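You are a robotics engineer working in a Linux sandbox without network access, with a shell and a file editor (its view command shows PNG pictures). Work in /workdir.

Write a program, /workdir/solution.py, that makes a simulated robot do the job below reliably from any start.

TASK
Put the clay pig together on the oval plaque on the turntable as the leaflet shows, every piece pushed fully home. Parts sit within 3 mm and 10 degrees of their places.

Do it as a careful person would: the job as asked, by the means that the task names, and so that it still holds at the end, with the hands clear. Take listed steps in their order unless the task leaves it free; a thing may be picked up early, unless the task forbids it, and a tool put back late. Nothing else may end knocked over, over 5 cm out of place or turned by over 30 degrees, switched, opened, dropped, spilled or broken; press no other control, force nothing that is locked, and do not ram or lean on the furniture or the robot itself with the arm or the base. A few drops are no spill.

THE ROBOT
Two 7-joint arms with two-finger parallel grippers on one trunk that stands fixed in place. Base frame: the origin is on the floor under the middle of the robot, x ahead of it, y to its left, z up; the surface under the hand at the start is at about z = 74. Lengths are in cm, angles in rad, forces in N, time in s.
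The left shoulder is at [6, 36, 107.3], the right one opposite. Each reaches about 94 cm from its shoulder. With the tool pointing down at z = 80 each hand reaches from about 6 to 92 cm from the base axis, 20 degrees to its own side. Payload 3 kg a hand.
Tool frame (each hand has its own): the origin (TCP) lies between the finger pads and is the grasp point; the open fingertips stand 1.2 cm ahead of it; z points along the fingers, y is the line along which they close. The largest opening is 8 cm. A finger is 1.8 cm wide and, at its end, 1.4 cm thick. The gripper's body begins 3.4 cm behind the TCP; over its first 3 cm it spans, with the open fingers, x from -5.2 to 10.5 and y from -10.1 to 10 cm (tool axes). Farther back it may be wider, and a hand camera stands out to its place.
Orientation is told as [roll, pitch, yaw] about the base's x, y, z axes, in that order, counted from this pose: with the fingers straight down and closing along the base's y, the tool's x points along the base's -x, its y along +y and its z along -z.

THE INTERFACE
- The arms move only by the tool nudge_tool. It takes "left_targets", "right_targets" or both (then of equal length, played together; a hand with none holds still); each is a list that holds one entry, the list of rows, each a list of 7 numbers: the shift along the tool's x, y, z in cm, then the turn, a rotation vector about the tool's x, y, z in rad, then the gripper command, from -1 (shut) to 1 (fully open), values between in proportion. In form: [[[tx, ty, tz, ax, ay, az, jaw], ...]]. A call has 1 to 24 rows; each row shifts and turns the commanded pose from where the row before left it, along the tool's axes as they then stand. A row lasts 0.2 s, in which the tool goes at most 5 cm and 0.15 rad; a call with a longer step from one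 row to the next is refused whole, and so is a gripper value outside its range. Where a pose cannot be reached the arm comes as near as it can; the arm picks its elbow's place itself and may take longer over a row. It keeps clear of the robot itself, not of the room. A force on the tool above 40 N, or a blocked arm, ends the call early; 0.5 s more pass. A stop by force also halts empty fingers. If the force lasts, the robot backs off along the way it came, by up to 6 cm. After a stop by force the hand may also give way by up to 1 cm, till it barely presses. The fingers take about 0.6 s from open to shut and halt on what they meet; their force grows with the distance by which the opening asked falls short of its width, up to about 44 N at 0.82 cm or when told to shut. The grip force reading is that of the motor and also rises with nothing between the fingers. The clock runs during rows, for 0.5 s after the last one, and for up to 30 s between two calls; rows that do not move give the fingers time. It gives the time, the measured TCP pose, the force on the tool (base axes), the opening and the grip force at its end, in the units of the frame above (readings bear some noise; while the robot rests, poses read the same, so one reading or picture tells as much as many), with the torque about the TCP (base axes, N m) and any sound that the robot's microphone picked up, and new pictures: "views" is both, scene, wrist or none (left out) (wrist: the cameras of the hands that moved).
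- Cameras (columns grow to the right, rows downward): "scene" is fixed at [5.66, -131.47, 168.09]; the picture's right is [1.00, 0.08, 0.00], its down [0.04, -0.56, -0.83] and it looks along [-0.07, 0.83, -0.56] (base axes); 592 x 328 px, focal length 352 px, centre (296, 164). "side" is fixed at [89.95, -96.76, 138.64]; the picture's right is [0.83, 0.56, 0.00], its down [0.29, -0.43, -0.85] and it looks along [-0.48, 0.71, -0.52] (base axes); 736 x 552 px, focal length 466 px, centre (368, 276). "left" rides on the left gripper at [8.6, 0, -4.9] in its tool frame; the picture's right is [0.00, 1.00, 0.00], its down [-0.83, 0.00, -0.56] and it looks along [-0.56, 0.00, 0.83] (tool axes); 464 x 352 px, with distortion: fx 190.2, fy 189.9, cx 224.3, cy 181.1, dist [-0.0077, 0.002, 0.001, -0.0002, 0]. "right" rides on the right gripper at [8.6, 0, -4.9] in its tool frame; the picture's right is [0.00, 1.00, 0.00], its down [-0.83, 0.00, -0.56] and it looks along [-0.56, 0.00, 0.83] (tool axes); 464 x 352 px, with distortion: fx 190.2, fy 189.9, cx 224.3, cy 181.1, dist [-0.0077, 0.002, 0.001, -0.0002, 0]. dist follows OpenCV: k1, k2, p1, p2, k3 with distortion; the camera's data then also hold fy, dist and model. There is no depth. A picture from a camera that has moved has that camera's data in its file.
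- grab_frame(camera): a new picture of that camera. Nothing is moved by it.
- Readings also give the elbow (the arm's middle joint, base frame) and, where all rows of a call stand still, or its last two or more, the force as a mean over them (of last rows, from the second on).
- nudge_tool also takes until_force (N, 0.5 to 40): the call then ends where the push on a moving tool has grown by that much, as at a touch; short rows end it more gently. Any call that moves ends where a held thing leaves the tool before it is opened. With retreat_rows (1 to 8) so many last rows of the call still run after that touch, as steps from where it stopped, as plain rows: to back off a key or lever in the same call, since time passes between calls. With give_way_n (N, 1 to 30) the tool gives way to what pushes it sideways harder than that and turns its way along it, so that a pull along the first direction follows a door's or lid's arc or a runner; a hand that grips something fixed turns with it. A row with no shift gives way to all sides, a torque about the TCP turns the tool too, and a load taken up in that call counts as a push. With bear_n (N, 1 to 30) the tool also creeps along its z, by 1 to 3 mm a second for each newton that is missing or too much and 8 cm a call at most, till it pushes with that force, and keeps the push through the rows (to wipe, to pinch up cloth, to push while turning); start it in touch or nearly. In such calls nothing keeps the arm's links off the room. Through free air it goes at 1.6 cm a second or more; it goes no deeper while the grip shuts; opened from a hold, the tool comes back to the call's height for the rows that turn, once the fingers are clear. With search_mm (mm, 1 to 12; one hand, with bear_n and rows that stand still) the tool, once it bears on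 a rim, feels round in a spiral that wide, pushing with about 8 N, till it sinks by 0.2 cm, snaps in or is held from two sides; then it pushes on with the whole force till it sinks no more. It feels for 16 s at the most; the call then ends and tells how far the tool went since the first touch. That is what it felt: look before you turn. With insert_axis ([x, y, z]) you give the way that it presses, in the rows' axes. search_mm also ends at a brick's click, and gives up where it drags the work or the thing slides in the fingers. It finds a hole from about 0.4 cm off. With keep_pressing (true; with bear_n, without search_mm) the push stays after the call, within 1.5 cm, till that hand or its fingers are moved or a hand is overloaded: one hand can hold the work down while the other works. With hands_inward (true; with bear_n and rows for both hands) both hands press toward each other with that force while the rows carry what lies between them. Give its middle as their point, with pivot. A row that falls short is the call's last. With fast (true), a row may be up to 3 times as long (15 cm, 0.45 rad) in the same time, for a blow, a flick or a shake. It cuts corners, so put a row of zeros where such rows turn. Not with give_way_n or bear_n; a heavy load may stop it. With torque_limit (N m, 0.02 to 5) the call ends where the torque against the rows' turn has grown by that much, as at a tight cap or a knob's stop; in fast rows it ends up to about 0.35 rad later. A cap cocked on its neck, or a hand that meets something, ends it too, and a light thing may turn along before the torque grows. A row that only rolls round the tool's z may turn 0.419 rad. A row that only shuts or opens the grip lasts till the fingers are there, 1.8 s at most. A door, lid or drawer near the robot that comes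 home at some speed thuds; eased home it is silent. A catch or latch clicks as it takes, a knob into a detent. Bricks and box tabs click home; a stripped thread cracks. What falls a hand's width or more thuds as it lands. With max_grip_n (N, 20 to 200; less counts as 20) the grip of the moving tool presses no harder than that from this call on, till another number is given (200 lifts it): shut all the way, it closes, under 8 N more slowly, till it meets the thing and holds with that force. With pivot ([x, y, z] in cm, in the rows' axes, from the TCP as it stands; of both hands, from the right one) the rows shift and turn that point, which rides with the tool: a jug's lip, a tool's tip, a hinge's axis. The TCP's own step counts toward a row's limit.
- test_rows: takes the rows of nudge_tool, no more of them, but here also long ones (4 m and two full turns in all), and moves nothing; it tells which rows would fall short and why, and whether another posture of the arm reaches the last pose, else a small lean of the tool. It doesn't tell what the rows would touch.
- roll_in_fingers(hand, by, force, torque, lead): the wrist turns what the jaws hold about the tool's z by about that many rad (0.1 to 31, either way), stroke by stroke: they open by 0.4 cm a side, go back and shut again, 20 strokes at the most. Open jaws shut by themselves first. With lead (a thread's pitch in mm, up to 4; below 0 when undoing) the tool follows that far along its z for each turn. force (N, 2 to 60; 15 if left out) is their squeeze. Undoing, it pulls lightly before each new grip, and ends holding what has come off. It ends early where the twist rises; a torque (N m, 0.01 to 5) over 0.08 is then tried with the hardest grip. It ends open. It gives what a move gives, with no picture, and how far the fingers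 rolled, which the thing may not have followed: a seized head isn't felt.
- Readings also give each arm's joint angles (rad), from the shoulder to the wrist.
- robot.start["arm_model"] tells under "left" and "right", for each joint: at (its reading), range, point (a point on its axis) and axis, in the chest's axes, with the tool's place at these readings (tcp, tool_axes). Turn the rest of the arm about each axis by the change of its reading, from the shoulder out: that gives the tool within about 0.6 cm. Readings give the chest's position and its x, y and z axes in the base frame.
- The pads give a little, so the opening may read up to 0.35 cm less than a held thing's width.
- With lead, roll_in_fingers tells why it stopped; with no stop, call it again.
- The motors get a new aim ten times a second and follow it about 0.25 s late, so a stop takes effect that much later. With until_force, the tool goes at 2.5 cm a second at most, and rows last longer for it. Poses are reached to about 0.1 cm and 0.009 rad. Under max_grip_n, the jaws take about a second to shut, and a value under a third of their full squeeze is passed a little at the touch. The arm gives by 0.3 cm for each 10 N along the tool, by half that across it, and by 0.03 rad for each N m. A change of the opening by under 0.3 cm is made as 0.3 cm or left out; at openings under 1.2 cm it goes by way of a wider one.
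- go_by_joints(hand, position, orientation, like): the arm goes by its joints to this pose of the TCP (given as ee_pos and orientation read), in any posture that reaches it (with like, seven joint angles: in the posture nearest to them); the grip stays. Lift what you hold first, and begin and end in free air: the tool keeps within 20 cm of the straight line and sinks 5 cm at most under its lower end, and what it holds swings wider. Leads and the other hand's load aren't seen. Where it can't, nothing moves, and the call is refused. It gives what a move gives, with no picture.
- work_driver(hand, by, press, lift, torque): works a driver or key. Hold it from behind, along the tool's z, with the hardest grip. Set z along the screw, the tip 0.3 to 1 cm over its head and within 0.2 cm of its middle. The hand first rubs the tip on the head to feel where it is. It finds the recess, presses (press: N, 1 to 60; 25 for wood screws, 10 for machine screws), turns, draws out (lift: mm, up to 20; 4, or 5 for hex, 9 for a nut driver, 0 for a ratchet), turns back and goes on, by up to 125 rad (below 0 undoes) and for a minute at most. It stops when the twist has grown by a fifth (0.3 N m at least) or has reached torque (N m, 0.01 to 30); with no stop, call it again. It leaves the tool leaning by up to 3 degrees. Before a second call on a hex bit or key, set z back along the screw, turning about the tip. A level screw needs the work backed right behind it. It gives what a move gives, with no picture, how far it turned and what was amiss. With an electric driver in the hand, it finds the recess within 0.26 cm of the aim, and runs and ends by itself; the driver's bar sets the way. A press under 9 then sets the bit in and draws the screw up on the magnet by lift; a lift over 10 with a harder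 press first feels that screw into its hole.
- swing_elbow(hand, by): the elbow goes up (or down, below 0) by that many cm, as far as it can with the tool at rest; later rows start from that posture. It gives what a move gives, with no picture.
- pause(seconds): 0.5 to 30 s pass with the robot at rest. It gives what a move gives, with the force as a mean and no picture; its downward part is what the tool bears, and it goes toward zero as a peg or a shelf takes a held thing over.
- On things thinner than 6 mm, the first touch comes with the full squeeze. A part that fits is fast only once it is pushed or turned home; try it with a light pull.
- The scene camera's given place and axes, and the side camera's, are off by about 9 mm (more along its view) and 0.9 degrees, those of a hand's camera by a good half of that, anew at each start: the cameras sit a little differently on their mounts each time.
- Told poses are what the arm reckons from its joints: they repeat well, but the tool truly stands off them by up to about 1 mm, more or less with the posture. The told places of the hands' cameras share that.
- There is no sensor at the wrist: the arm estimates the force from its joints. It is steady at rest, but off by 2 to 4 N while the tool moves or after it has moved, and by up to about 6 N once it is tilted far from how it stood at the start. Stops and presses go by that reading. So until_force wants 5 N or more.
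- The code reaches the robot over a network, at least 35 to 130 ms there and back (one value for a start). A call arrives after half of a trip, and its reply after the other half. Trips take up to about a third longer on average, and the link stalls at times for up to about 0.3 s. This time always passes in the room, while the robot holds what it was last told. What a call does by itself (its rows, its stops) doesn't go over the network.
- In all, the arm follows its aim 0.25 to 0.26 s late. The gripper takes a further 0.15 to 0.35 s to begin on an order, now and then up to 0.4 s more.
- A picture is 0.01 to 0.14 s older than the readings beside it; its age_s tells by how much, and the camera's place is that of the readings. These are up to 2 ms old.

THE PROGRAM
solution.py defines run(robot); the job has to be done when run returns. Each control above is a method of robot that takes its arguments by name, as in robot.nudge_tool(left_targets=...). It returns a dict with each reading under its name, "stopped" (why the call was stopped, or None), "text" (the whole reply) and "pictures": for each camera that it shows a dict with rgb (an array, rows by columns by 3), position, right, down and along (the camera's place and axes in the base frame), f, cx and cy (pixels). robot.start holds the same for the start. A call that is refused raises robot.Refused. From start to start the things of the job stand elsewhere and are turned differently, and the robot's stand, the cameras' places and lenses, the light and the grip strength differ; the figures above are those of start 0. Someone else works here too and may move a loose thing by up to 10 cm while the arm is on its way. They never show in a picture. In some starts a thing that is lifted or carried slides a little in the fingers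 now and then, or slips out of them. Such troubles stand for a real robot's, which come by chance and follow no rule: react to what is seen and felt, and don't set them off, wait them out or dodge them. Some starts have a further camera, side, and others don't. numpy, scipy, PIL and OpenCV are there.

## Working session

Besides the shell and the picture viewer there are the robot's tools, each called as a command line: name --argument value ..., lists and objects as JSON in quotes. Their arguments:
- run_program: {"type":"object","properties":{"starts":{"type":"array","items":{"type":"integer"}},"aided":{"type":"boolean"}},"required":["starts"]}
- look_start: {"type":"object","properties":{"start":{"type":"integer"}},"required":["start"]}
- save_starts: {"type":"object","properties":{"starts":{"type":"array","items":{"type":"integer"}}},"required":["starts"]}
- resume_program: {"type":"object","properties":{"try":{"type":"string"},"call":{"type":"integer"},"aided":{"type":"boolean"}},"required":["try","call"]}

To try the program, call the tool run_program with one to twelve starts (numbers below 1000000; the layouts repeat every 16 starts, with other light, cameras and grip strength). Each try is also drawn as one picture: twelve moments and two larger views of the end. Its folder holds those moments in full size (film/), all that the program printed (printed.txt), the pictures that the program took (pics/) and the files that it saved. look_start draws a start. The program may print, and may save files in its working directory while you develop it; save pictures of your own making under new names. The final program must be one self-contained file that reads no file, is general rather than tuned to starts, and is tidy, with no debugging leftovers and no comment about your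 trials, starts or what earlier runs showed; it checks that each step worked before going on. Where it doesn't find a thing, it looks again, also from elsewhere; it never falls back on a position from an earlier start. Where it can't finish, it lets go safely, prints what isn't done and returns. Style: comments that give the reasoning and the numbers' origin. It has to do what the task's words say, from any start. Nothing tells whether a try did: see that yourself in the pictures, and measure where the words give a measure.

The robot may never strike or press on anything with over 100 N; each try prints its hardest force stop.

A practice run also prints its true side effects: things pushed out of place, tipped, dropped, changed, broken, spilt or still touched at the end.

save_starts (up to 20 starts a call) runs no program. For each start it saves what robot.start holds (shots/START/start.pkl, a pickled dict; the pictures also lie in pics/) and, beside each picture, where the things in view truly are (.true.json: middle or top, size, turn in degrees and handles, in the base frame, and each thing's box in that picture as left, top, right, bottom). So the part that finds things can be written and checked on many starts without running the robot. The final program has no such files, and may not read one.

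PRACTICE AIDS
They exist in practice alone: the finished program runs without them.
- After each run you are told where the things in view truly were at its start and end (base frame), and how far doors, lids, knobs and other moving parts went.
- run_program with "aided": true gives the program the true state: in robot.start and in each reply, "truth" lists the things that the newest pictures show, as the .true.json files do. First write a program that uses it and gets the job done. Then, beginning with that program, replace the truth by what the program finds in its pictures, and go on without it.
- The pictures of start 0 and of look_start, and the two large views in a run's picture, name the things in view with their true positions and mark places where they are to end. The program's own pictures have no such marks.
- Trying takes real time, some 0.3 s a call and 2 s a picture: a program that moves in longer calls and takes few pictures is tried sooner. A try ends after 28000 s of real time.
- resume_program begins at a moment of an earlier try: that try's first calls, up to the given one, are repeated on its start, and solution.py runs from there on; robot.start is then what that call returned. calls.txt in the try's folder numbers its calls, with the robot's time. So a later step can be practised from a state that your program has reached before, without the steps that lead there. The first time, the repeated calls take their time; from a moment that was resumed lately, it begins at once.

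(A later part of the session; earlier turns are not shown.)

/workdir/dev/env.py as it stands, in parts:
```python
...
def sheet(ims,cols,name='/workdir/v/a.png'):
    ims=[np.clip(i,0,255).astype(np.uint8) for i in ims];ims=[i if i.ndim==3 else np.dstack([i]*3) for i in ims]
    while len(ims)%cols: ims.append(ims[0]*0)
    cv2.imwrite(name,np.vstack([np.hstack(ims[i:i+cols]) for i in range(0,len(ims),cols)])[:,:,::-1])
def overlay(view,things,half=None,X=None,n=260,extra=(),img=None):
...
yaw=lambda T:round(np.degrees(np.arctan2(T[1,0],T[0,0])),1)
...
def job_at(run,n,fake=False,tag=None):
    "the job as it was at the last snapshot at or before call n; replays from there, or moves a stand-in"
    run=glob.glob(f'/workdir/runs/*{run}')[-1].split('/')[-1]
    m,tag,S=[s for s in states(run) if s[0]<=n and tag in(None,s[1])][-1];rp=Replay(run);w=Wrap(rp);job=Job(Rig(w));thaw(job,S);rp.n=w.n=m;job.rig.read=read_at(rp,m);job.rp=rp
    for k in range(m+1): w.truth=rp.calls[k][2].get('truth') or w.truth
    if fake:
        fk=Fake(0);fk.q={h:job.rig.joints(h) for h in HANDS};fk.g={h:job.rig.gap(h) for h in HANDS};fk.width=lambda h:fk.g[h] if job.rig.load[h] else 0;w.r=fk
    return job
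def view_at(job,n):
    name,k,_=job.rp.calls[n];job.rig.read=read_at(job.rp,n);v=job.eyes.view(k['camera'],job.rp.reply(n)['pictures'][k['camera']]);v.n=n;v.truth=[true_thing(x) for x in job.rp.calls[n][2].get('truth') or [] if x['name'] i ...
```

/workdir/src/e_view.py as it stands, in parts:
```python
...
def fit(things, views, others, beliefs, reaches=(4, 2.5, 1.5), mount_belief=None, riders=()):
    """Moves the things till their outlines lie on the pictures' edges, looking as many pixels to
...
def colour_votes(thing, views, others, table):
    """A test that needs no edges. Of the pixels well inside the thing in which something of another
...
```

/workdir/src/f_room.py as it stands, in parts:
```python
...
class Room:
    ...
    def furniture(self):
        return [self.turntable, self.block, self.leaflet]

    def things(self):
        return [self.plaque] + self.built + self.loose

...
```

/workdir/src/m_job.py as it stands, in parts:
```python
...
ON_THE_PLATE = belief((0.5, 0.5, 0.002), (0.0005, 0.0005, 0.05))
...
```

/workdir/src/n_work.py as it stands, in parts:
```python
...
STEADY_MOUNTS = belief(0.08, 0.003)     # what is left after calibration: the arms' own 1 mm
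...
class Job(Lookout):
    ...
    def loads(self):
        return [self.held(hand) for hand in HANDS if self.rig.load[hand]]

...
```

```bash
cd /workdir && cat src/f_room.py src/m_job.py
```

```text
# ----------------------------------------------------------------------------------------------
# What the arms have to keep clear of
# ----------------------------------------------------------------------------------------------
TABLE_Z, BOARD_Z, BLOCK_Z, PLATE_Z = 74.0, 74.9, 76.7, 80.9
BOARD_HALF = np.array([16.5, 44.0])         # the ware board, with the turntable in its middle
PLATE_RADIUS, PLATE_THICKNESS, FOOT_RADIUS = 14.0, 1.2, 9.0
BLOCK_HALF = 8.5
BLOCK_HOLES = [(x, y) for x in (-6, 6) for y in (-6, 0, 6)] + [(0, 0)]
WALL_Y = 61.0                               # from the turntable's middle
LEAFLET_SIZE, LEAFLET_SLOPE = (42.0, 29.7), 60 * DEG    # an A3 sheet
TABLE_FRONT, TABLE_BACK, TABLE_END = -20.5, 36.0, -55.0     # the part of it that is in reach

# The origins lie in the middles of the plate's and the block's tops and of the leaflet's lower edge.
# Solids of the colour "vague" only hide things: the turntable's foot and the leaflet's stand.
SHAPES["turntable"] = [Solid(lathe([(-PLATE_THICKNESS, PLATE_RADIUS), (0, PLATE_RADIUS)], sides=72), "white"),
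                       Solid(lathe([(BOARD_Z - PLATE_Z, FOOT_RADIUS), (-PLATE_THICKNESS, FOOT_RADIUS)]), "vague")]
SHAPES["block"] = ([Solid(box((-BLOCK_HALF, -BLOCK_HALF, BOARD_Z - BLOCK_Z), (BLOCK_HALF, BLOCK_HALF, 0)), "wood")]
                   + [mark(pose(at=(x, y, 0)), HOLE_RADIUS) for x, y in BLOCK_HOLES])
SHAPES["leaflet"] = [Solid(box((0, y, low), (0.1, y + LEAFLET_SIZE[0] / 3, high)), "paper")
                     for y in LEAFLET_SIZE[0] * (np.arange(3) / 3 - 0.5)
                     for low, high in ((0, 10), (10, LEAFLET_SIZE[1]))]
SHAPES["leaflet"].append(Solid([(x, y * LEAFLET_SIZE[0], z) for y in (-0.5, 0.5)
                                for x, z in ((0.2, 0), (0.2, LEAFLET_SIZE[1]), (19, 11))], "vague"))

# Boxes (low and high corner) in the tool's frame; those of the palm have 3 mm to spare. A finger's
# y counts from its pad, and it thickens from 1.4 cm at the tip to 2.6 cm at the root.
FINGER = np.array([[(-0.9, 0, 0.2), (0.9, 1.6, 1.2)], [(-0.95, 0, -1.4), (0.95, 2.1, 0.2)],
                   [(-1.1, 0, -3.4), (1.1, 2.7, -1.4)]], np.float32)
PALM = np.array([[(-2.4, -10.6, -5.5), (2.4, 10.6, -3.15)], [(-3.0, -10.6, -8), (3.0, 10.6, -5.5)],
                 [(-3.5, -10.6, -12.6), (3.5, 10.6, -8)], [(-5.5, -2.2, -9.8), (-2, 2.2, -4.2)],
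                 [(6.9, -2.2, -8.9), (11.5, 2.2, -4.7)], [(3, -1.2, -10.6), (7.5, 1.2, -6.8)]], np.float32)
# Balls (x, y, z, radius) round the right arm, in the four frames of Arm.links. The left is its mirror image.
ARM_BALLS = [np.array(balls, float) for balls in (
    [(0, 5.5, 0, 6.3), (0, -5.5, 0, 6.3), (-6, 0, 5, 6.5), (-8.25, 0, 11, 6.2), (-8.25, 0, 17, 6)],
    [(0, 5, -17, 5), (0, 8, -11, 4), (0, 9, -6, 4), (0, 8.2, 0, 5.5), (0, 2, 0, 5.6)],
    [(-8.8, 0, -3.5, 5.2), (-8.8, 0, 2, 5.2), (-4, 0, 0, 5.8)],
    [(0, 0, -14, 4.6), (0, -6, -13, 3.0), (0, 6, -13, 3.0)])]
BALL_RADII = np.concatenate(ARM_BALLS)[:, 3] + 1.0
SHOULDER_RADIUS = 13.0                      # of the columns that carry the arms, at their widest
MAST_X, MAST_RADIUS = -17.0, 5.0            # the post between them
SHAPES["finger"] = [Solid(box(low - 0.1, high + 0.1), "vague") for low, high in FINGER]
SHAPES["gripper"] = [Solid(box(low, high), "vague") for low, high in PALM]
SHAPES["palm"] = SHAPES["gripper"][:1]      # all that its own camera can see of it


def gripper_at(tool, gap, body="gripper"):
    return [thing_at(body, tool)] + [thing_at("finger", tool @ pose(about(2, a)) @ pose(at=gap / 2 * EY))
                                     for a in (0, np.pi)]


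def box_skin(boxes, spacing):
    points = []
    for low, high in boxes:
        axes = [np.linspace(a, b, int((b - a) / spacing) + 2) for a, b in zip(low, high)]
        grid = np.stack(np.meshgrid(*axes), -1).reshape(-1, 3)
        points.append(grid[np.any(np.isclose(grid, low) | np.isclose(grid, high), 1)])
    return np.concatenate(points).astype(np.float32)


FINGER_SKIN, PALM_SKIN = box_skin(FINGER, 1.0), box_skin(PALM, 2.2)


def gripper_skin(gap):
    finger = FINGER_SKIN + np.float32([0, gap / 2, 0])
    return np.r_[finger, finger * np.float32([1, -1, 1]), PALM_SKIN]


def outside_box(x, y, z, low, high):
    """How far points lie outside a box, along the axis on which they are farthest out."""
    return np.maximum(np.maximum(np.maximum(low[0] - x, x - high[0]), np.maximum(low[1] - y, y - high[1])),
                      np.maximum(low[2] - z, z - high[2]))


def outside_gripper(points, gap, fingers=True):
    """The same for the whole gripper, of points in the tool's frame."""
    x, y, z = points[..., 0], np.abs(points[..., 1]), points[..., 2]
    boxes = list(PALM) + list(FINGER + np.float32([0, gap / 2, 0])) * fingers
    return np.minimum.reduce([outside_box(x, y, z, *corners) for corners in boxes])


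def arm_balls(arm, q):
    return np.concatenate([place(frame, balls[:, :3] * (1, arm.sign[0], 1))
                           for frame, balls in zip(arm.links(q), ARM_BALLS)], -2)


def skin(thing):
    """Points on the thing, in its own frame."""
    return np.concatenate([solid.skin for solid in thing.solids if solid.colour != "dark"])


def clearance_to(thing, tools, gap, fingers=True, enough=2.0):
    """For each tool pose how far the gripper stays from the thing, up to enough."""
    points, out = skin(thing), np.full(len(tools), enough)
    centre = (points.min(0) + points.max(0)) / 2
    local = (inverse(tools) @ thing.T).astype(np.float32)
    rough = outside_gripper(place(local, centre), gap, fingers) - np.linalg.norm(points - centre, axis=1).max()
    near = np.flatnonzero(rough < enough)
    for some in np.array_split(near, len(near) * len(points) // 100000 + 1) if len(near) else ():
        out[some] = np.minimum(outside_gripper(place(local[some], points), gap, fingers).min(1), enough)
    return out


class Room:
    """The furniture and the kit."""

    def __init__(self, turntable, block, leaflet, plaque):
        self.turntable, self.block, self.leaflet, self.plaque = turntable, block, leaflet, plaque
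        self.centre = turntable.T[:2, 3].copy()     # of the board: where the turntable stood at first
        self.facing = plaque.T[:3, :3]              # and how the plaque then lay
        self.built, self.loose = [], []
        self.failed = []                            # the tool's poses at grips that failed

    def slide_turntable(self, by):
        carry([self.turntable, self.plaque] + self.built, shifted(self.turntable.T, by))

    def way_back(self):
        """From where the turntable is to where it stood at first."""
        return np.r_[self.centre - self.turntable.T[:2, 3], 0]

    def turn_back(self):
        """The angle from how the plaque lies to how it lay at first."""
        return roll_of(self.plaque.T[:3, :3].T @ self.facing)

    def beyond_plate(self, points):
        """How far the points lie outside the plate's rim, seen from above."""
        x, y = np.float32(self.turntable.T[:2, 3])
        return np.hypot(points[..., 0] - x, points[..., 1] - y) - PLATE_RADIUS

    def furniture(self):
        return [self.turntable, self.block, self.leaflet]

    def things(self):
        return [self.plaque] + self.built + self.loose

    def floor(self, points, inset=0.0):
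        """The height of the top that lies under the points, of which each counts that much smaller."""
        raised = points[..., 2] > PLATE_Z - 0.6
        on_plaque = np.linalg.norm(place(inverse(self.plaque.T), points)[..., :2] / (PLAQUE_RADII - inset), axis=-1) < 1
        on_block = np.abs(place(inverse(self.block.T), points)[..., :2]).max(-1) < BLOCK_HALF - inset
        on_board = np.all(np.abs(points[..., :2] - self.centre) < BOARD_HALF - inset, -1)
        return np.select([raised & on_plaque, raised & (self.beyond_plate(points) < -inset), on_block, on_board],
                         [PLATE_Z + PLAQUE_TOP, PLATE_Z, BLOCK_Z, BOARD_Z], TABLE_Z)

    def inside_table(self, points):
        """How far the points lie within the table's outline, seen from above."""
        x, y = np.moveaxis(points[..., :2] - self.centre, -1, 0)
        return np.minimum.reduce([x - TABLE_FRONT, TABLE_BACK - x, y - TABLE_END, WALL_Y - y])

    def on_table(self, points):
        return self.inside_table(points) > 0

    def meets_table(self, eye, rays):
        return self.on_table(eye + rays * (TABLE_Z - eye[2]) / np.minimum(rays[:, 2:], -1e-3))

    def distance(self, points):
        """How far the points are from the furniture."""
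        x, y, z = np.moveaxis(points, -1, 0)
        beyond = self.beyond_plate(points)
        half = LEAFLET_SIZE[0] / 2 + 0.5        # the leaflet and its stand, with 0.5 cm to spare
        boxes = [(np.eye(4), np.r_[self.centre - BOARD_HALF, 0], np.r_[self.centre + BOARD_HALF, BOARD_Z]),
                 (self.block.T, (-BLOCK_HALF, -BLOCK_HALF, -9), (BLOCK_HALF, BLOCK_HALF, 0)),
                 (self.leaflet.T, (-0.5, -half, -1), (25, half, LEAFLET_SIZE[1] + 0.5))]
        return np.minimum.reduce(
            [z - TABLE_Z, np.float32(self.centre[1] + WALL_Y) - y,
             np.maximum(beyond - 0.2, np.abs(z - PLATE_Z + PLATE_THICKNESS / 2) - PLATE_THICKNESS / 2),
             np.maximum(beyond + PLATE_RADIUS - FOOT_RADIUS, z - PLATE_Z)]
            + [outside_box(*np.moveaxis(place(inverse(T).astype(np.float32), points), -1, 0),
                           np.float32(low), np.float32(high)) for T, low, high in boxes])

    def clearance(self, tools, gap, but=(), floor=-np.inf):
        """For each tool pose how far the gripper stays from everything; poses that fall under floor
        are not looked at further."""
        points, out = gripper_skin(gap), np.zeros(len(tools))
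        for i in range(0, len(tools), 200):
            out[i:i + 200] = self.distance(place(tools[i:i + 200].astype(np.float32), points)).min(1)
        for thing in self.things():
            alive = out > floor
            if thing not in but and alive.any():
                out[alive] = np.minimum(out[alive], clearance_to(thing, tools[alive], gap))
        return out

    def ball_clearance(self, centres, radii):
        """The same for sets of balls, of which the last axis but one runs through a set."""
        out = self.distance(centres)
        bounds = [place(thing.T, solid.points) for thing in self.things() for solid in thing.solids
                  if solid.colour != "dark"]
        if bounds:
            low, high = np.array([(p.min(0), p.max(0)) for p in bounds]).swapaxes(0, 1)
            beyond = np.maximum(np.maximum(low - centres[..., None, :], centres[..., None, :] - high), 0)
            out = np.minimum(out, np.linalg.norm(beyond, axis=-1).min(-1))
        return (out - radii).min(-1)


# ----------------------------------------------------------------------------------------------
# Knowing where things are
# ----------------------------------------------------------------------------------------------
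ON_A_TOP = belief((2, 2, 0.01), (0.001, 0.001, 0.1))
LEAFLET_BELIEF = belief((2, 2, 0.2), (0.01, 0.02, 0.1))
ON_THE_PLATE = belief((0.5, 0.5, 0.002), (0.0005, 0.0005, 0.05))
LYING_MOVES = [(0, 0, 0, 0, 0, a * DEG) for a in (15, -15)]
ALL_ROUND = [(0, 0, 0, 0, 0, a * DEG) for a in range(30, 360, 30)]
LOOKALIKES = ("tail", "ear", "snout", "arm")    # from afar, each is a small lump of clay on a dowel
LEANING = [(0, 0, 0.2, *(25 * DEG * about(2, a * DEG) @ EX)) for a in range(0, 360, 45)]    # on the board's edge, say


def good_fit(part):
    """The share of its outline that lies on edges where a part really is; on the pale plate its lit side does not show."""
    return (0.45 if middle(part)[2] < PLATE_Z else 0.28) * KINDS[part.kind].fill


class Lookout:
    def __init__(self, rig):
        self.rig, self.eyes, self.room = rig, Eyes(rig), None
        self.surveyed = False

    def find_furniture(self):
        """Finds the large things in the first pictures; if these do not show them, in more from higher up."""
        rig, views = self.rig, self.eyes.first
        for _ in range(3):
            T, score = find_turntable(views)
            turntable = thing_at("turntable", T)
            (block, on_block), (leaflet, on_leaflet) = find_block(views, turntable), find_leaflet(views, turntable)
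            if min(score, on_block, on_leaflet) > 0.25 * len(views):    # a picture that shows one whole gives 0.9
                block, leaflet = thing_at("block", block), thing_at("leaflet", leaflet)
                plaque = thing_at("plaque", find_plaque(views, turntable)[0])
                self.eyes.calibrate(views, [turntable, block, leaflet],
                                    [belief((2, 2, 0.03), 0.002), ON_A_TOP, LEAFLET_BELIEF], [], (6, 3, 1.5))
                self.room = rig.room = Room(turntable, block, leaflet, plaque)
                return
            for hand in HANDS:
                rig.glide(hand, shifted(rig.aim[hand], 6 * EZ - 3 * EX))
                views.append(self.eyes.take(hand))
        raise Setback("the turntable, the block and the leaflet are not all to be seen")

    def floor_cells(self, reach=0):
        """Points just over the table where parts are laid out; with reach, also that much farther out and
        under the plate, where one may have rolled."""
        cells = grid(np.arange(TABLE_FRONT + 2, 24 + reach, 2.5), np.arange(-47.5 - reach, 48 + 1.5 * reach, 2.5), [0])
        cells[:, :2] += self.room.centre
        cells[:, 2] = self.room.floor(cells) + 0.7
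        return cells[(self.room.beyond_plate(cells) > -1.5 - reach / 3) & (self.room.distance(cells) > 0)]

    def survey(self, again=False):
        """Pictures of the whole table, each hand taking its own side; again, from other places."""
        cells, views = self.floor_cells(7 * again), []
        for hand in HANDS:
            side = self.rig.arms[hand].side
            foci = grid([-11, 0, 13], side * np.array([3, 18, 34]), [BOARD_Z]) + np.r_[self.room.centre, 0]
            foci += again * self.rig.dice.normal((2, 4 * side, 0), (4, 4, 0), foci.shape)
            self.rig.park(other(hand))
            self.eyes.study(hand, cells[side * (cells[:, 1] - self.room.centre[1]) > -1], views, [23], 12.3, foci=foci,
                            floor=PLATE_Z + 2)
        return views

    def take_stock(self):
        views = self.eyes.first + self.survey()
        self.settle_furniture(views)
        self.find_parts(views)
        self.surveyed = True

    def settle_furniture(self, views):
        room = self.room
        fixed = [belief((2, 2, 0.01), 0.001), ON_A_TOP]
        self.eyes.calibrate(views, [room.turntable, room.block], fixed, [room.leaflet], (10, 6, 3))
        room.plaque.T = find_plaque(views, room.turntable)[0]
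        self.eyes.calibrate(views, [room.turntable, room.block, room.plaque], fixed + [ON_A_TOP], [room.leaflet],
                            (4, 2, 1.5))
        room.centre, room.facing = room.turntable.T[:2, 3].copy(), room.plaque.T[:3, :3]
        fit([room.leaflet], views, [room.turntable, room.plaque], [LEAFLET_BELIEF], (6, 3, 2))

    def missing(self):
        kinds = [kind for kind, _, _ in STEPS]
        for thing in self.room.built + self.room.loose + [load for load in self.rig.load.values() if load]:
            kinds.remove(thing.kind)
        return kinds

    def find_parts(self, views, centre=None, radius=60, raised=False):
        """Adds those of the missing parts that the pictures show round the centre, on the table or, if
        raised, on the plate. A known part that they do not bear out may have been moved there by up to 10 cm,
        so it is looked for as well."""
        room = self.room
        centre = room.centre if centre is None else centre[:2]
        low = np.r_[np.maximum(centre - radius, room.centre + (TABLE_FRONT, TABLE_END)), (PLATE_Z if raised else TABLE_Z) - 0.2]
        high = np.r_[np.minimum(centre + radius, room.centre + (TABLE_BACK - 4, WALL_Y)), low[2] + 8]
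        unsure = [part for part in room.loose if np.abs(middle(part)[:2] - centre).max() < radius + 10
                  and not raised and not self.borne_out(part, views)]
        room.loose = [part for part in room.loose if part not in unsure]
        found = recognise(room, views, self.missing(), low, high, room.loose)
        room.loose += found
        for part in sorted(unsure, key=lambda part: -np.linalg.norm(middle(part)[:2] - centre)):
            if part.kind in self.missing() and all(np.linalg.norm(middle(part) - middle(new)) > 1.5 for new in found):
                room.loose.append(part)

    def nearer_hand(self, point):
        return min(HANDS, key=lambda hand: np.linalg.norm(self.rig.arms[hand].shoulder - point))

    def look(self, points, *how, **options):
        """Pictures of the points by the nearer hand or, if that one gets none, by the other."""
        views, first = [], self.nearer_hand(points.mean(0))
        for hand in (first, other(first)):
            if not views:
                self.rig.park(other(hand))
                self.eyes.study(hand, points, views, *how, **options)
        return views

    def follow_block(self, views):
        """The block is light, and a finger or a part may have shifted it. It has, if that fits clearly better."""
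        block, others = self.room.block, self.beside(self.room.block)
        stayed, moved = thing_at("block", block.T), thing_at("block", block.T)
        before, _ = fit([stayed], views, others, [belief((0.03, 0.03, 0.01), 0.001)], (2.5, 1.5))[0]
        after, count = fit([moved], views, others, [belief((1, 1, 0.01), (0.001, 0.001, 0.1))], (12, 6, 3, 1.5))[0]
        if after > max(1.3 * before, 0.5 * count) + 30:
            block.T = moved.T

    def search(self, centre, radius):
        """Looks for missing parts on the table round the centre."""
        cells = self.floor_cells(7)
        cells = cells[np.linalg.norm((cells - centre)[:, :2], axis=1) < radius]
        views = self.look(cells, [16 + radius / 2], 13, most=4, floor=PLATE_Z) if len(cells) else []
        if len(views) > 1:
            self.follow_block(views)
            self.find_parts(views, centre, radius + 3)

    def search_plate(self):
        """Looks for missing parts on the plate and the plaque, from all round the pig."""
        room = self.room
        cells = place(room.turntable.T, lathe([(0, radius) for radius in (4.5, 7, 9.5, 12)], sides=16))
        cells[:, 2] = room.floor(cells) + 0.7
        foci = place(room.turntable.T, lathe([(1, 5)], sides=4))
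        views = self.look(cells, [20, 26], 13, normals=EZ, foci=foci, most=5, floor=PLATE_Z + 4)
        fit([room.plaque], views, room.furniture(), [ON_THE_PLATE], (8, 4, 2), riders=room.built)
        self.find_parts(views, room.turntable.T[:3, 3], PLATE_RADIUS + 1, raised=True)

    def beside(self, part):
        return [thing for thing in self.room.furniture() + self.room.things() if thing is not part]

    def match(self, part, views, moves=LYING_MOVES):
        """Fits a loose part to pictures. The ways in which it usually lies have a start on the others."""
        usual = lies_as_usual(part)
        share, count = refit(part, views, self.beside(part), resting_belief(usual), moves)
        return share - 0.06 * (not usual), count

    def borne_out(self, part, views):
        T, share = part.T, self.match(part, views, ())[0]
        part.T = T
        return share > good_fit(part)

    def confirm(self, part, views):
        """A part that is not there any more is struck off, if enough of it should be in sight to tell. One
        picture alone may have the light against it; bare wood gives under 0.1."""
        (share, count), least = self.match(part, views), good_fit(part) * (0.65 if len(views) == 1 else 1)
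        if share < least and count * least > 8:
            self.room.loose.remove(part)
            raise Setback(f"the {part.kind} is not where it was seen", middle(part))

    def best_way(self, kind, centre, views, known=()):
        """Tries all the ways in which a part of that kind may lie there. Returns the best share and its pose."""
        room = self.room
        rivals = list(known) + recognise(room, views, [kind], centre - (4, 4, 3), centre + 4, list(room.loose))
        rivals += [thing_at(kind, shifted(T, np.r_[centre[:2], room.floor(centre)])) for T in rests(kind)]
        # An ear's outline is nearly a triangle and a tail's nearly a bar, so each is tried all the way round.
        fits = [(self.match(rival, views, ALL_ROUND)[0], rival.T) for rival in rivals]
        for rival in rivals * 2 if known and max(share for share, _ in fits) < 0.6 else ():
            share, _ = refit(rival, views, self.beside(rival), resting_belief(False), LEANING)
            fits.append((share - 0.06, rival.T))
        return max(fits, key=lambda result: result[0])

    def reconsider(self, part, views):
        """Finds how the part lies, and whether it is one of another kind. Then the first that was taken
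        for that kind is tried as this one. The right kind gives about 0.7, a wrong one 0.55."""
        room, centre, to_come = self.room, middle(part), self.missing() + [thing.kind for thing in self.room.loose]
        room.loose.remove(part)
        share, part.T = self.best_way(part.kind, centre, views, [part])
        kinds = [kind for kind in LOOKALIKES if kind in to_come and kind != part.kind] * (part.kind in LOOKALIKES)
        rivals = [(*self.best_way(kind, centre, views), kind) for kind in kinds if share < 0.6]
        better, T, kind = max(rivals, key=lambda rival: rival[0], default=(0, None, None))
        if better < max(share + 0.12, 0.62):
            return room.loose.append(part)
        if kind not in self.missing():
            swapped = next(thing for thing in room.loose if thing.kind == kind)
            room.loose[room.loose.index(swapped)] = thing_at(part.kind, swapped.T)
        room.loose.append(thing_at(kind, T))
        raise Setback(f"what looked like the {part.kind} is the {kind}")

    def inspect(self, part):
        """A close look at a loose part from two sides, or from more if it does not look as expected."""
        centre, views = middle(part), []
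        hand, points = self.nearer_hand(centre), place(part.T, part.solids[0].points[::29])
        distances = np.array([12, 16]) + 1.5 * part.solids[0].radius
        self.rig.park(other(hand))
        self.eyes.study(hand, points, views, distances, 14.5, [part], most=2)
        self.follow_block(views)
        if self.match(part, views)[0] < 0.66:
            self.eyes.study(hand, points, views, distances, 17, [part], most=2)
            self.reconsider(part, views)
        for _ in range(2 * (part.kind in MARKED)):
            if not read_tokens(part, views, self.beside(part)):
                points, normals = tokens(part)
                self.eyes.study(hand, points, views, distances, 8, [part], normals, centre[None], 1, pitches=LOW_PITCHES)
        if part.kind == "collar" and part.T[2, 2] < 0:      # it is the same either way up
            part.T = part.T @ pose(about(0, np.pi), COLLAR_TOP * EZ)
        self.confirm(part, views)
```

```bash
cd /workdir && export OPENBLAS_NUM_THREADS=1; cat lg; ls runs/031_start116 | head -20; for s in 116 127 105; do echo == $s; ./lg 031_start$s | grep -n -B7 -A6 "pig is not where" | sed -E 's/( mo:-)+/ mo-/g; s/( sh:-)+/ sh-/g' | cut -c1-220; done
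```

```text
#!/usr/bin/env python3
# lg RUN [from_call [to_call]] [-v|-m] : compact log (-m: with gauges)
import sys,re,glob,signal
signal.signal(signal.SIGPIPE,signal.SIG_DFL)
a=[x for x in sys.argv[1:] if x[0]!='-'];v='-v' in sys.argv;mid='-m' in sys.argv;d=glob.glob(f'/workdir/runs/*{a[0]}')[-1];lo=int(a[1]) if len(a)>1 else 0;hi=int(a[2]) if len(a)>2 else 1e9
n=0;first=1;out='';sq=lambda s:re.sub(r'\s+',' ',s).replace('[ ','[').replace(' ]',']').replace('. ',' ').replace('.]',']').strip();last=None
r=lambda x:re.sub(r'-?\d+\.?\d*',lambda k:str(round(float(k[0]))),x)
for l in open(d+'/log.txt'):
    if l[0]=='#': n=int(l[1:].split()[0])
    if not lo<=n<=hi: continue
    s=sq(re.sub(r'\|? ?hardest press of base.*','',l))
    if v: print(s[:210]);continue
    if l[0]=='#':
        m=re.search(r' g[\d.-]+/[\d.-]+ (.+)',s)
        if m and not m[1].startswith('age'): out+='F' if 'changed by as' in m[1] and not mid else f' !#{n} {m[1][:70]}!'
    elif l.startswith('=='): w=s.split();out+=f'\n{w[3]}@{w[5]}:' if mid or w[2]!=last else f' @{w[5]}';last=w[2];first=1
    elif s.startswith('refit'): out+=' '+s.split()[2][1:] if mid else ''
    elif s.startswith('OFF'):
        m=re.match(r'OFF (\[.*?\]) (\[.*?\]) \S+ (n\d) (\S+)',s);t=re.search(r'TRUE (.*)',s)
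        out+=f" {m[3]}{r(m[1])}{r(m[2])}"+(f"T{r(t[1])}" if t else '') if mid else (' '+(m[4] if m[3]=='n2' else 'n1'))*first+'*';first=0
    elif s.startswith('CHECK'): out+=' ok'+r(s[10:])
    elif s.startswith('votes'): out+=' v'+'/'.join(re.findall(r'\d+',s)[:2]) if 'end' not in out[-400:] or mid else ''
    elif s.startswith('-- parts'): out+=' parts'+re.search(r'missing (\[.*?\])',s)[1].replace('[]','')
    elif s.startswith('--'): out+=' '+s.split()[1].replace('search_plate','PLATE').replace('prove','PROV')[:5].replace('searc','sear').replace('inspe','insp').replace('make_','make').replace('lay_d','lay').replace('push_','push').replace('find_','find')
    elif s.startswith('nostrils'): w=s.split();out+=f' N{w[1]}{round(float(w[2]))}'+'?'*(float(w[4])<.3)
    elif s.startswith('way'): out+=' '+s.replace(' ','_')
    elif s.startswith('plan_'): w=s.split();out+=f" {w[0][5:7]}:{'-' if w[2]=='None' else w[2][0]+w[4][1:] if w[0]!='plan_seat' and len(w)>4 and w[0]!='plan_slide' else w[-1]}"
    elif s.startswith('FINAL'): out+='\n'+r(s)
    elif s.startswith(('Step','END','Trace','File','The ','Not','Refused')) or 'Error' in s: out+=f' <{s[:110]}>'
print(out)
calls.txt
film
film.png
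log.txt
pics
printed.txt
solution.py
states.pkl
tape.pkl
== 116
1-
2-body@0: parts @37 insp mo:l4.7 @51 se:c1.0 x67**** v769/8 ok [0 0 0] 0d
3-apple@73: insp mo:l3.1 @87 se:c0.6 x118**** v469/1 ok [0 1 1] 0d
4-trotter@113: insp insp mo:l5.6 mo:l5.1 @132 se:c0.9 x116****** v338/1 ok [0 1 0] 0d
5:trotter@167: PROV @174 mo:l6.1 @186 se:c0.9 x114*** <Step 4: the pig is not where it was> @202 find @216 se:c0.9 way_1.5s_None way_1.8s_None x114**** v138/0 ok [1 0 0] 0d
6-arm@240: PROV @247 insp insp mo:r10.1 mo- @270 se:c0.9 way_1.8s_None way_1.8s_None way_1.7s_None x87***** v0/0 v42/0 ok [2 -2 1] 8d
7-arm@302: mo- make mo:r7.8 sh:r7.6 lay @318 insp mo:r8.1 @332 se:c0.5 x117***** v20/0 ok [-1 -1 0] 6d
8-collar@360: insp <Step 7: the collar is not where it was seen> @373 sear parts @379 insp mo:l6.1 @390 se:c0.3 x96**** v798/1 ok [1 0 0] 0d
9-tail@410: insp mo:r10.9 @425 se:c0.9 x68****** v68/2 ok [0 2 1] 6d
10-head@455: insp mo:l0.5 @468 se:c0.2 x107**** v953/9 ok [0 0 0] 0d
11-snout@490: insp Nl-2 Nl-2 Nl0 Nl0 mo- make sh- sh:l10.6 sh:r9.4 sh:l9.4 sl:0] push find @512 mo:l13.8 sh- !#520 the left wrist leant on something, up to 8 N! !#521 the left wrist leant on something, up to 10 N! !#522 
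== 127
1-
2-body@0: parts @45 insp mo:l4.0 @59 se:c0.5 x70**** v739/5 ok [0 -1 0] 0d
3-apple@81: insp mo:l4.6 @94 se:c0.7 way_1.6s_None x43**F****** v567/2 ok [-1 0 1] 0d
4-trotter@128: insp <Step 3: the trotter is not where it was seen> @135 sear parts @141 insp insp mo- mo:l6.7 @170 se:c1.4 x111****** v98/0 ok [0 0 0] 0d
5-trotter@206: PROV @210 mo- make mo:l5.5 sh:l6.6 lay @225 insp mo:l5.5 @239 se:c0.9 x103***** v116/0 ok [1 1 0] 0d
6:arm@264: PROV @268 insp insp mo:r7.5 mo:r9.3 @285 se:c0.5 way_1.9s_None x56********* <Step 5: the pig is not where it was> @319 find @328 se:c1.3 way_1.8s_None x49**F**** v0/0 v29/0 ok [2 -1 1] 8d
7-arm@364: SPIN find @377 mo:r9.3 @386 se:c0.3 x114***** v18/1 ok [-2 -2 1] 8d
8-collar@415: insp mo:r6.9 @432 se:c0.4 x108**** v744/11 ok [1 1 0] 0d
9-tail@456: insp <Step 8: what looked like the tail is the ear> @464 insp mo:r9.5 @487 se:c0.8 x94***** v0/0 v30/0 ok [-1 1 0] 6d
10-head@516: insp mo:l0.5 @529 se:c0.2 x101**** v922/14 ok [0 1 0] 0d
11-snout@551: insp Nr0 Nr1 Nr-1 Nr1 mo:r5.4 Nr-1 @565 se:c1.8 Nr1 x59* Nr0* Nr0* Nr-1* Nr0* Nr0* Nr-1* Nr-4* v46/0 ok [1 -1 0] 9d
12-ear@600: PROV Nl0 Nl0 @609 insp insp mo:r9.4 mo:r9.8 @628 se:c2.2 x122***** v33/0 ok [3 -1 0] 8d
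== 105
2-body@0: parts @45 insp mo:l4.1 @58 se:c0.7 x68**** v482/4 ok [0 0 0] 0d
3-apple@80: insp mo:l4.2 @91 se:c1.2 x115**** v507/2 ok [1 1 1] 0d
4-trotter@115: insp insp mo:l5.2 mo:r7.7 @139 se:c0.8 x115**** v137/1 ok [0 0 0] 0d
5-trotter@163: PROV @169 mo:r7.9 @177 se:c1.3 x51**** v139/0 ok [0 0 0] 0d
6-arm@203: PROV @207 insp insp mo- make mo:r8.0 sh:r4.2 lay @229 insp mo- mo:r8.2 @241 se:c0.5 x101***** v41/0 ok [1 -2 0] 8d
7-arm@267: mo- make mo- mo:r7.7 sh:r2.9 lay @282 insp mo:r7.8 @293 se:c0.6 way_2.2s_None way_1.9s_None x124***** v22/0 ok [-2 0 1] 6d
8-collar@323: insp mo:l5.9 @337 se:c0.4 way_1.8s_None way_1.8s_None way_1.6s_None x50**** v680/3 ok [0 0 0] 0d
9:tail@359: insp mo:r3.9 @373 se:c1.2 x75******************* <Step 8: the tail does not go home> @434 lay @444 insp mo:r10.1 @462 se:c1.0 x90******* <Step 8: the pig is not where it was> @491 find @502 se:c0.7 x89***** v
10-head@531: insp mo:l0.6 @543 se:c0.3 x107**** v906/11 ok [-1 0 0] 0d
11-snout@567: insp Nr-43? Nr-53? Nr-43? Nr-53? mo- make mo:r8.6 sh:r9.7 Nr84? lay Nr-84?F @586 insp Nr-50 Nr-88? Nr0 Nr-38? mo:r9.5 Nr-58 @600 se:- lay Nr0 @605 insp Nr-9 mo:r7.1 Nr-71? @621 se:c0.9 x71***** v0/0 v36/7 o
12-ear@657: PROV Nr-1 Nr0 @661 insp insp mo- make mo:r11.0 sh:r8.9 lay @683 insp mo- mo:r10.8 @694 se:c3.3 x141***** v17/0 ok [3 0 0] 8d
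13-ear@721: mo- make mo- mo:r10.7 sh:r8.9 lay @736 insp mo:r10.5 @749 se:c3.0 x47***** v72/0 ok [-3 0 0] 8d
14-hat@774: insp mo:r5.3 @789 se:c0.4 x110**** v343/1 ok [0 0 0] 0d
15-end@811: look_
```

```bash
cd /workdir && export OPENBLAS_NUM_THREADS=1; ./lg 031_start116 186 216 -m; ./lg 031_start127 285 364 -m; ./lg 031_start105 373 502 -m; ./lg 031_start116 490 700 | cut -c1-900
cat > dev/t_alarm.py <<'E'
exec(open('/workdir/dev/env.py').read())
for run,n in (('031_start114',298),('031_start116',202),('031_start127',319),('031_start105',491)):
    job=job_at(run,n,tag='gauge');m=job.rp.n;V=[]
    k=m+1
    while job.rp.calls[k][0]=='grab_frame' and len(V)<2: V.append(view_at(job,k));k+=1
    room=job.room;others=room.furniture()+job.loads();T0=room.plaque.T
    found,count=fit([room.plaque],V,others,[ON_THE_PLATE],(8,4,2),STEADY_MOUNTS,room.built)[0]
    th=room.built[1]
    print(run,m,len(V),round(found),count,[colour_votes(th,[v],others+[t for t in room.things() if t is not th],room.meets_table).round() for v in V],'moved',(room.plaque.T-T0)[:2,3].round(2),yaw(room.plaque.T)-yaw(T0))
    t=[x for x in V[0].truth+V[-1].truth if x.kind in('plaque',)]
    if t: print('  err',(room.plaque.T-t[0].T)[:2,3].round(2),yaw(room.plaque.T),yaw(t[0].T))
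E
python3 dev/t_alarm.py
```

```text
 .46 .68 .73 n2[0 -1 32][0 0 1]T[1 0 32] 0d .60 .63 n2[0 0 17][0 0 0]T[1 1 17] 0d .52 .62 n2[0 0 5][0 0 0]T[1 1 5] 0d <Step 4: the pig is not where it was>
trotter@202: find .58 .58
trotter@216: se:c0.9
 way_1.9s_None .35 .54 .72 n2[3 0 34][1 0 0]T[4 0 35] -2d .57 .63 n2[1 0 16][0 0 0]T[2 -1 17] -4d .56 .63 n2[0 0 17][0 1 0]T[1 -2 17] -4d .42 .52 n2[-2 -2 11][0 -3 0]T[0 -5 12] -2d .31 .47 n2[-4 -4 11][-1 -8 0]T[-2 -8 12] -2d .42 .51 n2[-3 -5 21][0 -1 0]T[0 -7 22] -2d .45 .50 .55 n2[-3 -5 21][0 0 0]T[0 -7 22] -2d .54 .57 n2[0 0 16][0 0 0]T[1 -2 17] -2d .38 .42 n2[-2 -1 11][0 -9 0]T[-4 -5 12] -2d <Step 5: the pig is not where it was>
arm@319: find .63 .62
arm@328: se:c1.3 way_1.8s_None .65 .78 n2[-1 -1 33][0 1 0]T[-1 -2 34] -2d .69 n2[0 0 16][0 0 0]T[-1 -1 16] -2d !#344 stopped in row 2 (right hand): the force on the tool changed by as muc! .47 .53 n2[0 1 9][-1 -1 0]T[0 0 10] -2d .41 .48 n2[0 1 5][-1 -2 0]T[0 0 6] -2d .28 .37 n2[0 1 1][-1 -2 0]T[-1 0 1] -2d .21 .32 n2[0 1 0][-1 -2 0]T[-1 0 1] -2d v0/0 v29/0 ok [2 -1 1] 8d
arm@364: SPIN
 .24 .33 .39 .44 n2[-1 0 32][0 -1 0]T[0 -2 27] 0d .42 .39 .46 n2[0 0 32][0 -1 0]T[0 -2 27] 0d .34 .40 n2[0 0 17][0 1 0]T[0 -1 11] -1d .31 .37 n2[-1 0 8][0 1 0]T[-1 -1 3] -1d .34 .37 n2[-1 0 6][0 0 0]T[0 -1 0] -1d .40 .39 n2[-1 1 6][0 0 0]T[0 0 0] -1d .37 .42 n2[-2 2 18][-1 1 0]T[0 1 11] -1d .44 .42 .43 n2[-1 3 18][-2 2 0]T[-1 1 11] -1d .34 .39 n2[0 0 17][0 0 0]T[-1 -2 10] -1d .43 .40 n2[0 0 9][1 -1 0]T[0 -2 4] -1d .27 .38 n2[0 0 6][0 0 0]T[0 -1 0] -1d .33 .40 n2[0 1 5][0 1 0]T[0 0 0] -1d .38 .44 n2[0 3 18][-1 1 0]T[0 0 12] -1d .43 .35 .41 .53 n2[2 2 10][-1 1 0]T[0 0 13] -1d .42 .56 n2[-1 0 16][0 -1 0]T[-5 2 17] 0d .40 .44 n2[-1 0 10][-1 -1 0]T[-5 2 11] 0d .47 .53 n2[-3 2 10][-1 -1 0]T[-5 4 11] 0d .49 .56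 n2[-4 2 19][0 -1 0]T[-6 6 20] 0d .50 .54 .58 n2[-5 2 20][0 -2 0]T[-6 5 21] 0d <Step 8: the tail does not go home>
tail@434: lay .27 .35
tail@444: insp .38 .47 .54 .16 .41 .70 .70 .18 .69 .70 .71 .20 .70 .70 mo:r10.1 .61 .48 .63
tail@462: se:c1.0 .49 .51 .53 n2[1 0 32][0 1 0]T[-5 0 31] 4d .51 .46 n2[1 0 16][0 1 0]T[-3 0 15] 4d .45 .47 n2[0 1 16][0 1 0]T[-2 0 15] 4d .45 .45 n2[1 0 17][0 1 0]T[-2 1 16] 4d .49 .52 n2[0 0 16][0 1 0]T[0 0 15] 4d .35 .44 n2[1 0 8][0 1 0]T[0 0 7] 4d .32 .36 n2[1 0 4][0 1 0]T[0 0 3] 4d <Step 8: the pig is not where it was>
tail@491: find .66 .66
tail@502: se:c0.7
 v953/9 ok [0 0 0] 0d
snout@490: insp Nl-2 Nl-2 Nl0 Nl0 mo:- make sh:- sh:- sh:- sh:- sh:- sh:- sh:- sh:- sh:- sh:- sh:- sh:- sh:- sh:l10.6 sh:r9.4 sh:l9.4 sl:0] push find @512 mo:l13.8 sh:- !#520 the left wrist leant on something, up to 8 N! !#521 the left wrist leant on something, up to 10 N! !#522 the left wrist leant on something, up to 11 N! Nl1 @523 se:c1.7 Nl-1 x109* Nl1* Nl-1* Nl0* Nl0* Nl1* v151/1 ok [0 -2 0] 9d
ear@554: PROV Nl2 Nl3 @560 push find @575 insp insp mo:r10.4 mo:r6.1 @593 se:c0.5 x109****** v29/3 ok [2 -1 -1] 8d
ear@620: mo:r10.1 @627 se:c2.9 x49****** v67/0 ok [-3 0 0] 8d
hat@655: insp mo:r6.0 @669 se:c0.7 x110**** v256/0 ok [0 -1 0] 0d
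end@691: look_
031_start114 298 2 239 439.0 [array([11., 58.]), array([0., 0.])] moved [0.02 0.01] 0.20000000000000284
  err [-0.03 -0.07] -89.1 -89.0
031_start116 200 2 142 321.0 [array([47., 79.]), array([0., 0.])] moved [-0.02  0.01] 0.10000000000000853
  err [ 0.15 -0.04] -88.6 -89.0
031_start127 317 2 110 645.0 [array([140., 286.]), array([0., 0.])] moved [-0.19 -0.29] 7.399999999999999
  err [ 0.34 -0.55] -56.4 -33.0
031_start105 489 2 457 914.0 [array([49., 74.]), array([0., 0.])] moved [-0.02 -0.  ] 0.30000000000001137
  err [ 0.05 -0.05] -87.1 -87.0
```

```bash
cd /workdir && export OPENBLAS_NUM_THREADS=1; cat > dev/t_alarm2.py <<'E'
exec(open('/workdir/dev/env.py').read())
ims=[]
for run,n in (('031_start114',298),('031_start116',202),('031_start127',319),('031_start105',491)):
    job=job_at(run,n,tag='gauge');m=job.rp.n;V=[]
    k=m+1
    while job.rp.calls[k][0]=='grab_frame' and len(V)<2: V.append(view_at(job,k));k+=1
    room=job.room;others=room.furniture()+job.loads();T0=room.plaque.T
    found,count=fit([room.plaque],V,others,[ON_THE_PLATE],(8,4,2),STEADY_MOUNTS,room.built)[0]
    ims.append(overlay(V[0],[room.plaque]+room.built,extra=others))
sheet(ims,2)
E
python3 dev/t_alarm2.py; ./lg 031_start116 512 524 -v | cut -c1-200
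```

```text
#513 785.0 r go_by -> [59.74, -11.79, 115.55] F[-0.3, -0.4, 0.5] M[0.0, 0.02, -0.03] g4.97/0.0
#514 787.2 r go_by -> [37.98, -32.99, 108.03] F[-0.8, 0.5, -0.9] M[-0.19, -0.02, 0.09] g4.97/0.0
#515 788.4 l nudge 1r [0 0 0] j3.9 -> [38.0, 33.02, 108.0] F[0.29, -0.23, -0.47] M[0.25, -0.2, 0.07] g3.85/0.0
#516 790.0 l go_by -> [29.98, 44.99, 121.99] F[0.2, -2.2, 1.0] M[0.37, -0.09, 0.04] g3.85/0.1
#517 792.8 l go_by -> [70.5, 30.63, 115.93] F[0.1, 0.7, 0.1] M[0.16, -0.26, -0.02] g3.85/0.0
#518 795.8 l go_by -> [83.94, 2.4, 81.76] F[-0.6, -0.6, 1.2] M[0.23, -0.12, 0.14] g3.85/0.0
refit snout 0.76 61 v1 0.0s
confirm snout [87.09 1.08 75.95] [0 -0 1] [err snout [0.9 -0.2 0.7] 0d x0]
#520 798.7 l nudge 6r [0 -0 5.5] j3.9 {'until_force': 8} -> [87.14, 1.05, 77.63] F[-0.1, -2.0, 0.3] M[0.22, -0.09, -0.01] g3.85/0.1 the left wrist leant on something, up to 8 N
#521 799.8 l nudge 1r [0 0 0] j0.0 -> [87.13, 1.07, 77.77] F[-0.02, -1.67, 0.83] M[0.18, -0.04, -0.12] g2.1/29.8 the left wrist leant on something, up to 10 N
#522 801.2 l nudge 4r [-0 0 -5.5] j0.0 -> [83.95, 2.38, 81.63] F[1.1, 0.5, 0.5] M[0.2, 0.0, -0.07] g2.1/30.2 the left wrist leant on something, up to 11 N
refit snout 0.31 67 v1 0.0s
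refit snout 0.74 63 v1 0.2s
nostrils l 1.1 +-2.0 1.01
tokens True
load [-1.25 0.02 2.14] [0.23 0 -0.97] [err snout [-0.2 2.6 0.1] 31d x24]
== step 9 snout call 523 t 801
plan_seat 0.0s el21/az14/cam105 c1.7
#524 803.1 l go_by -> [81.63, 3.23, 92.75] F[0.0, -1.4, -1.2] M[0.15, -0.18, 0.08] g2.1/29.5
```

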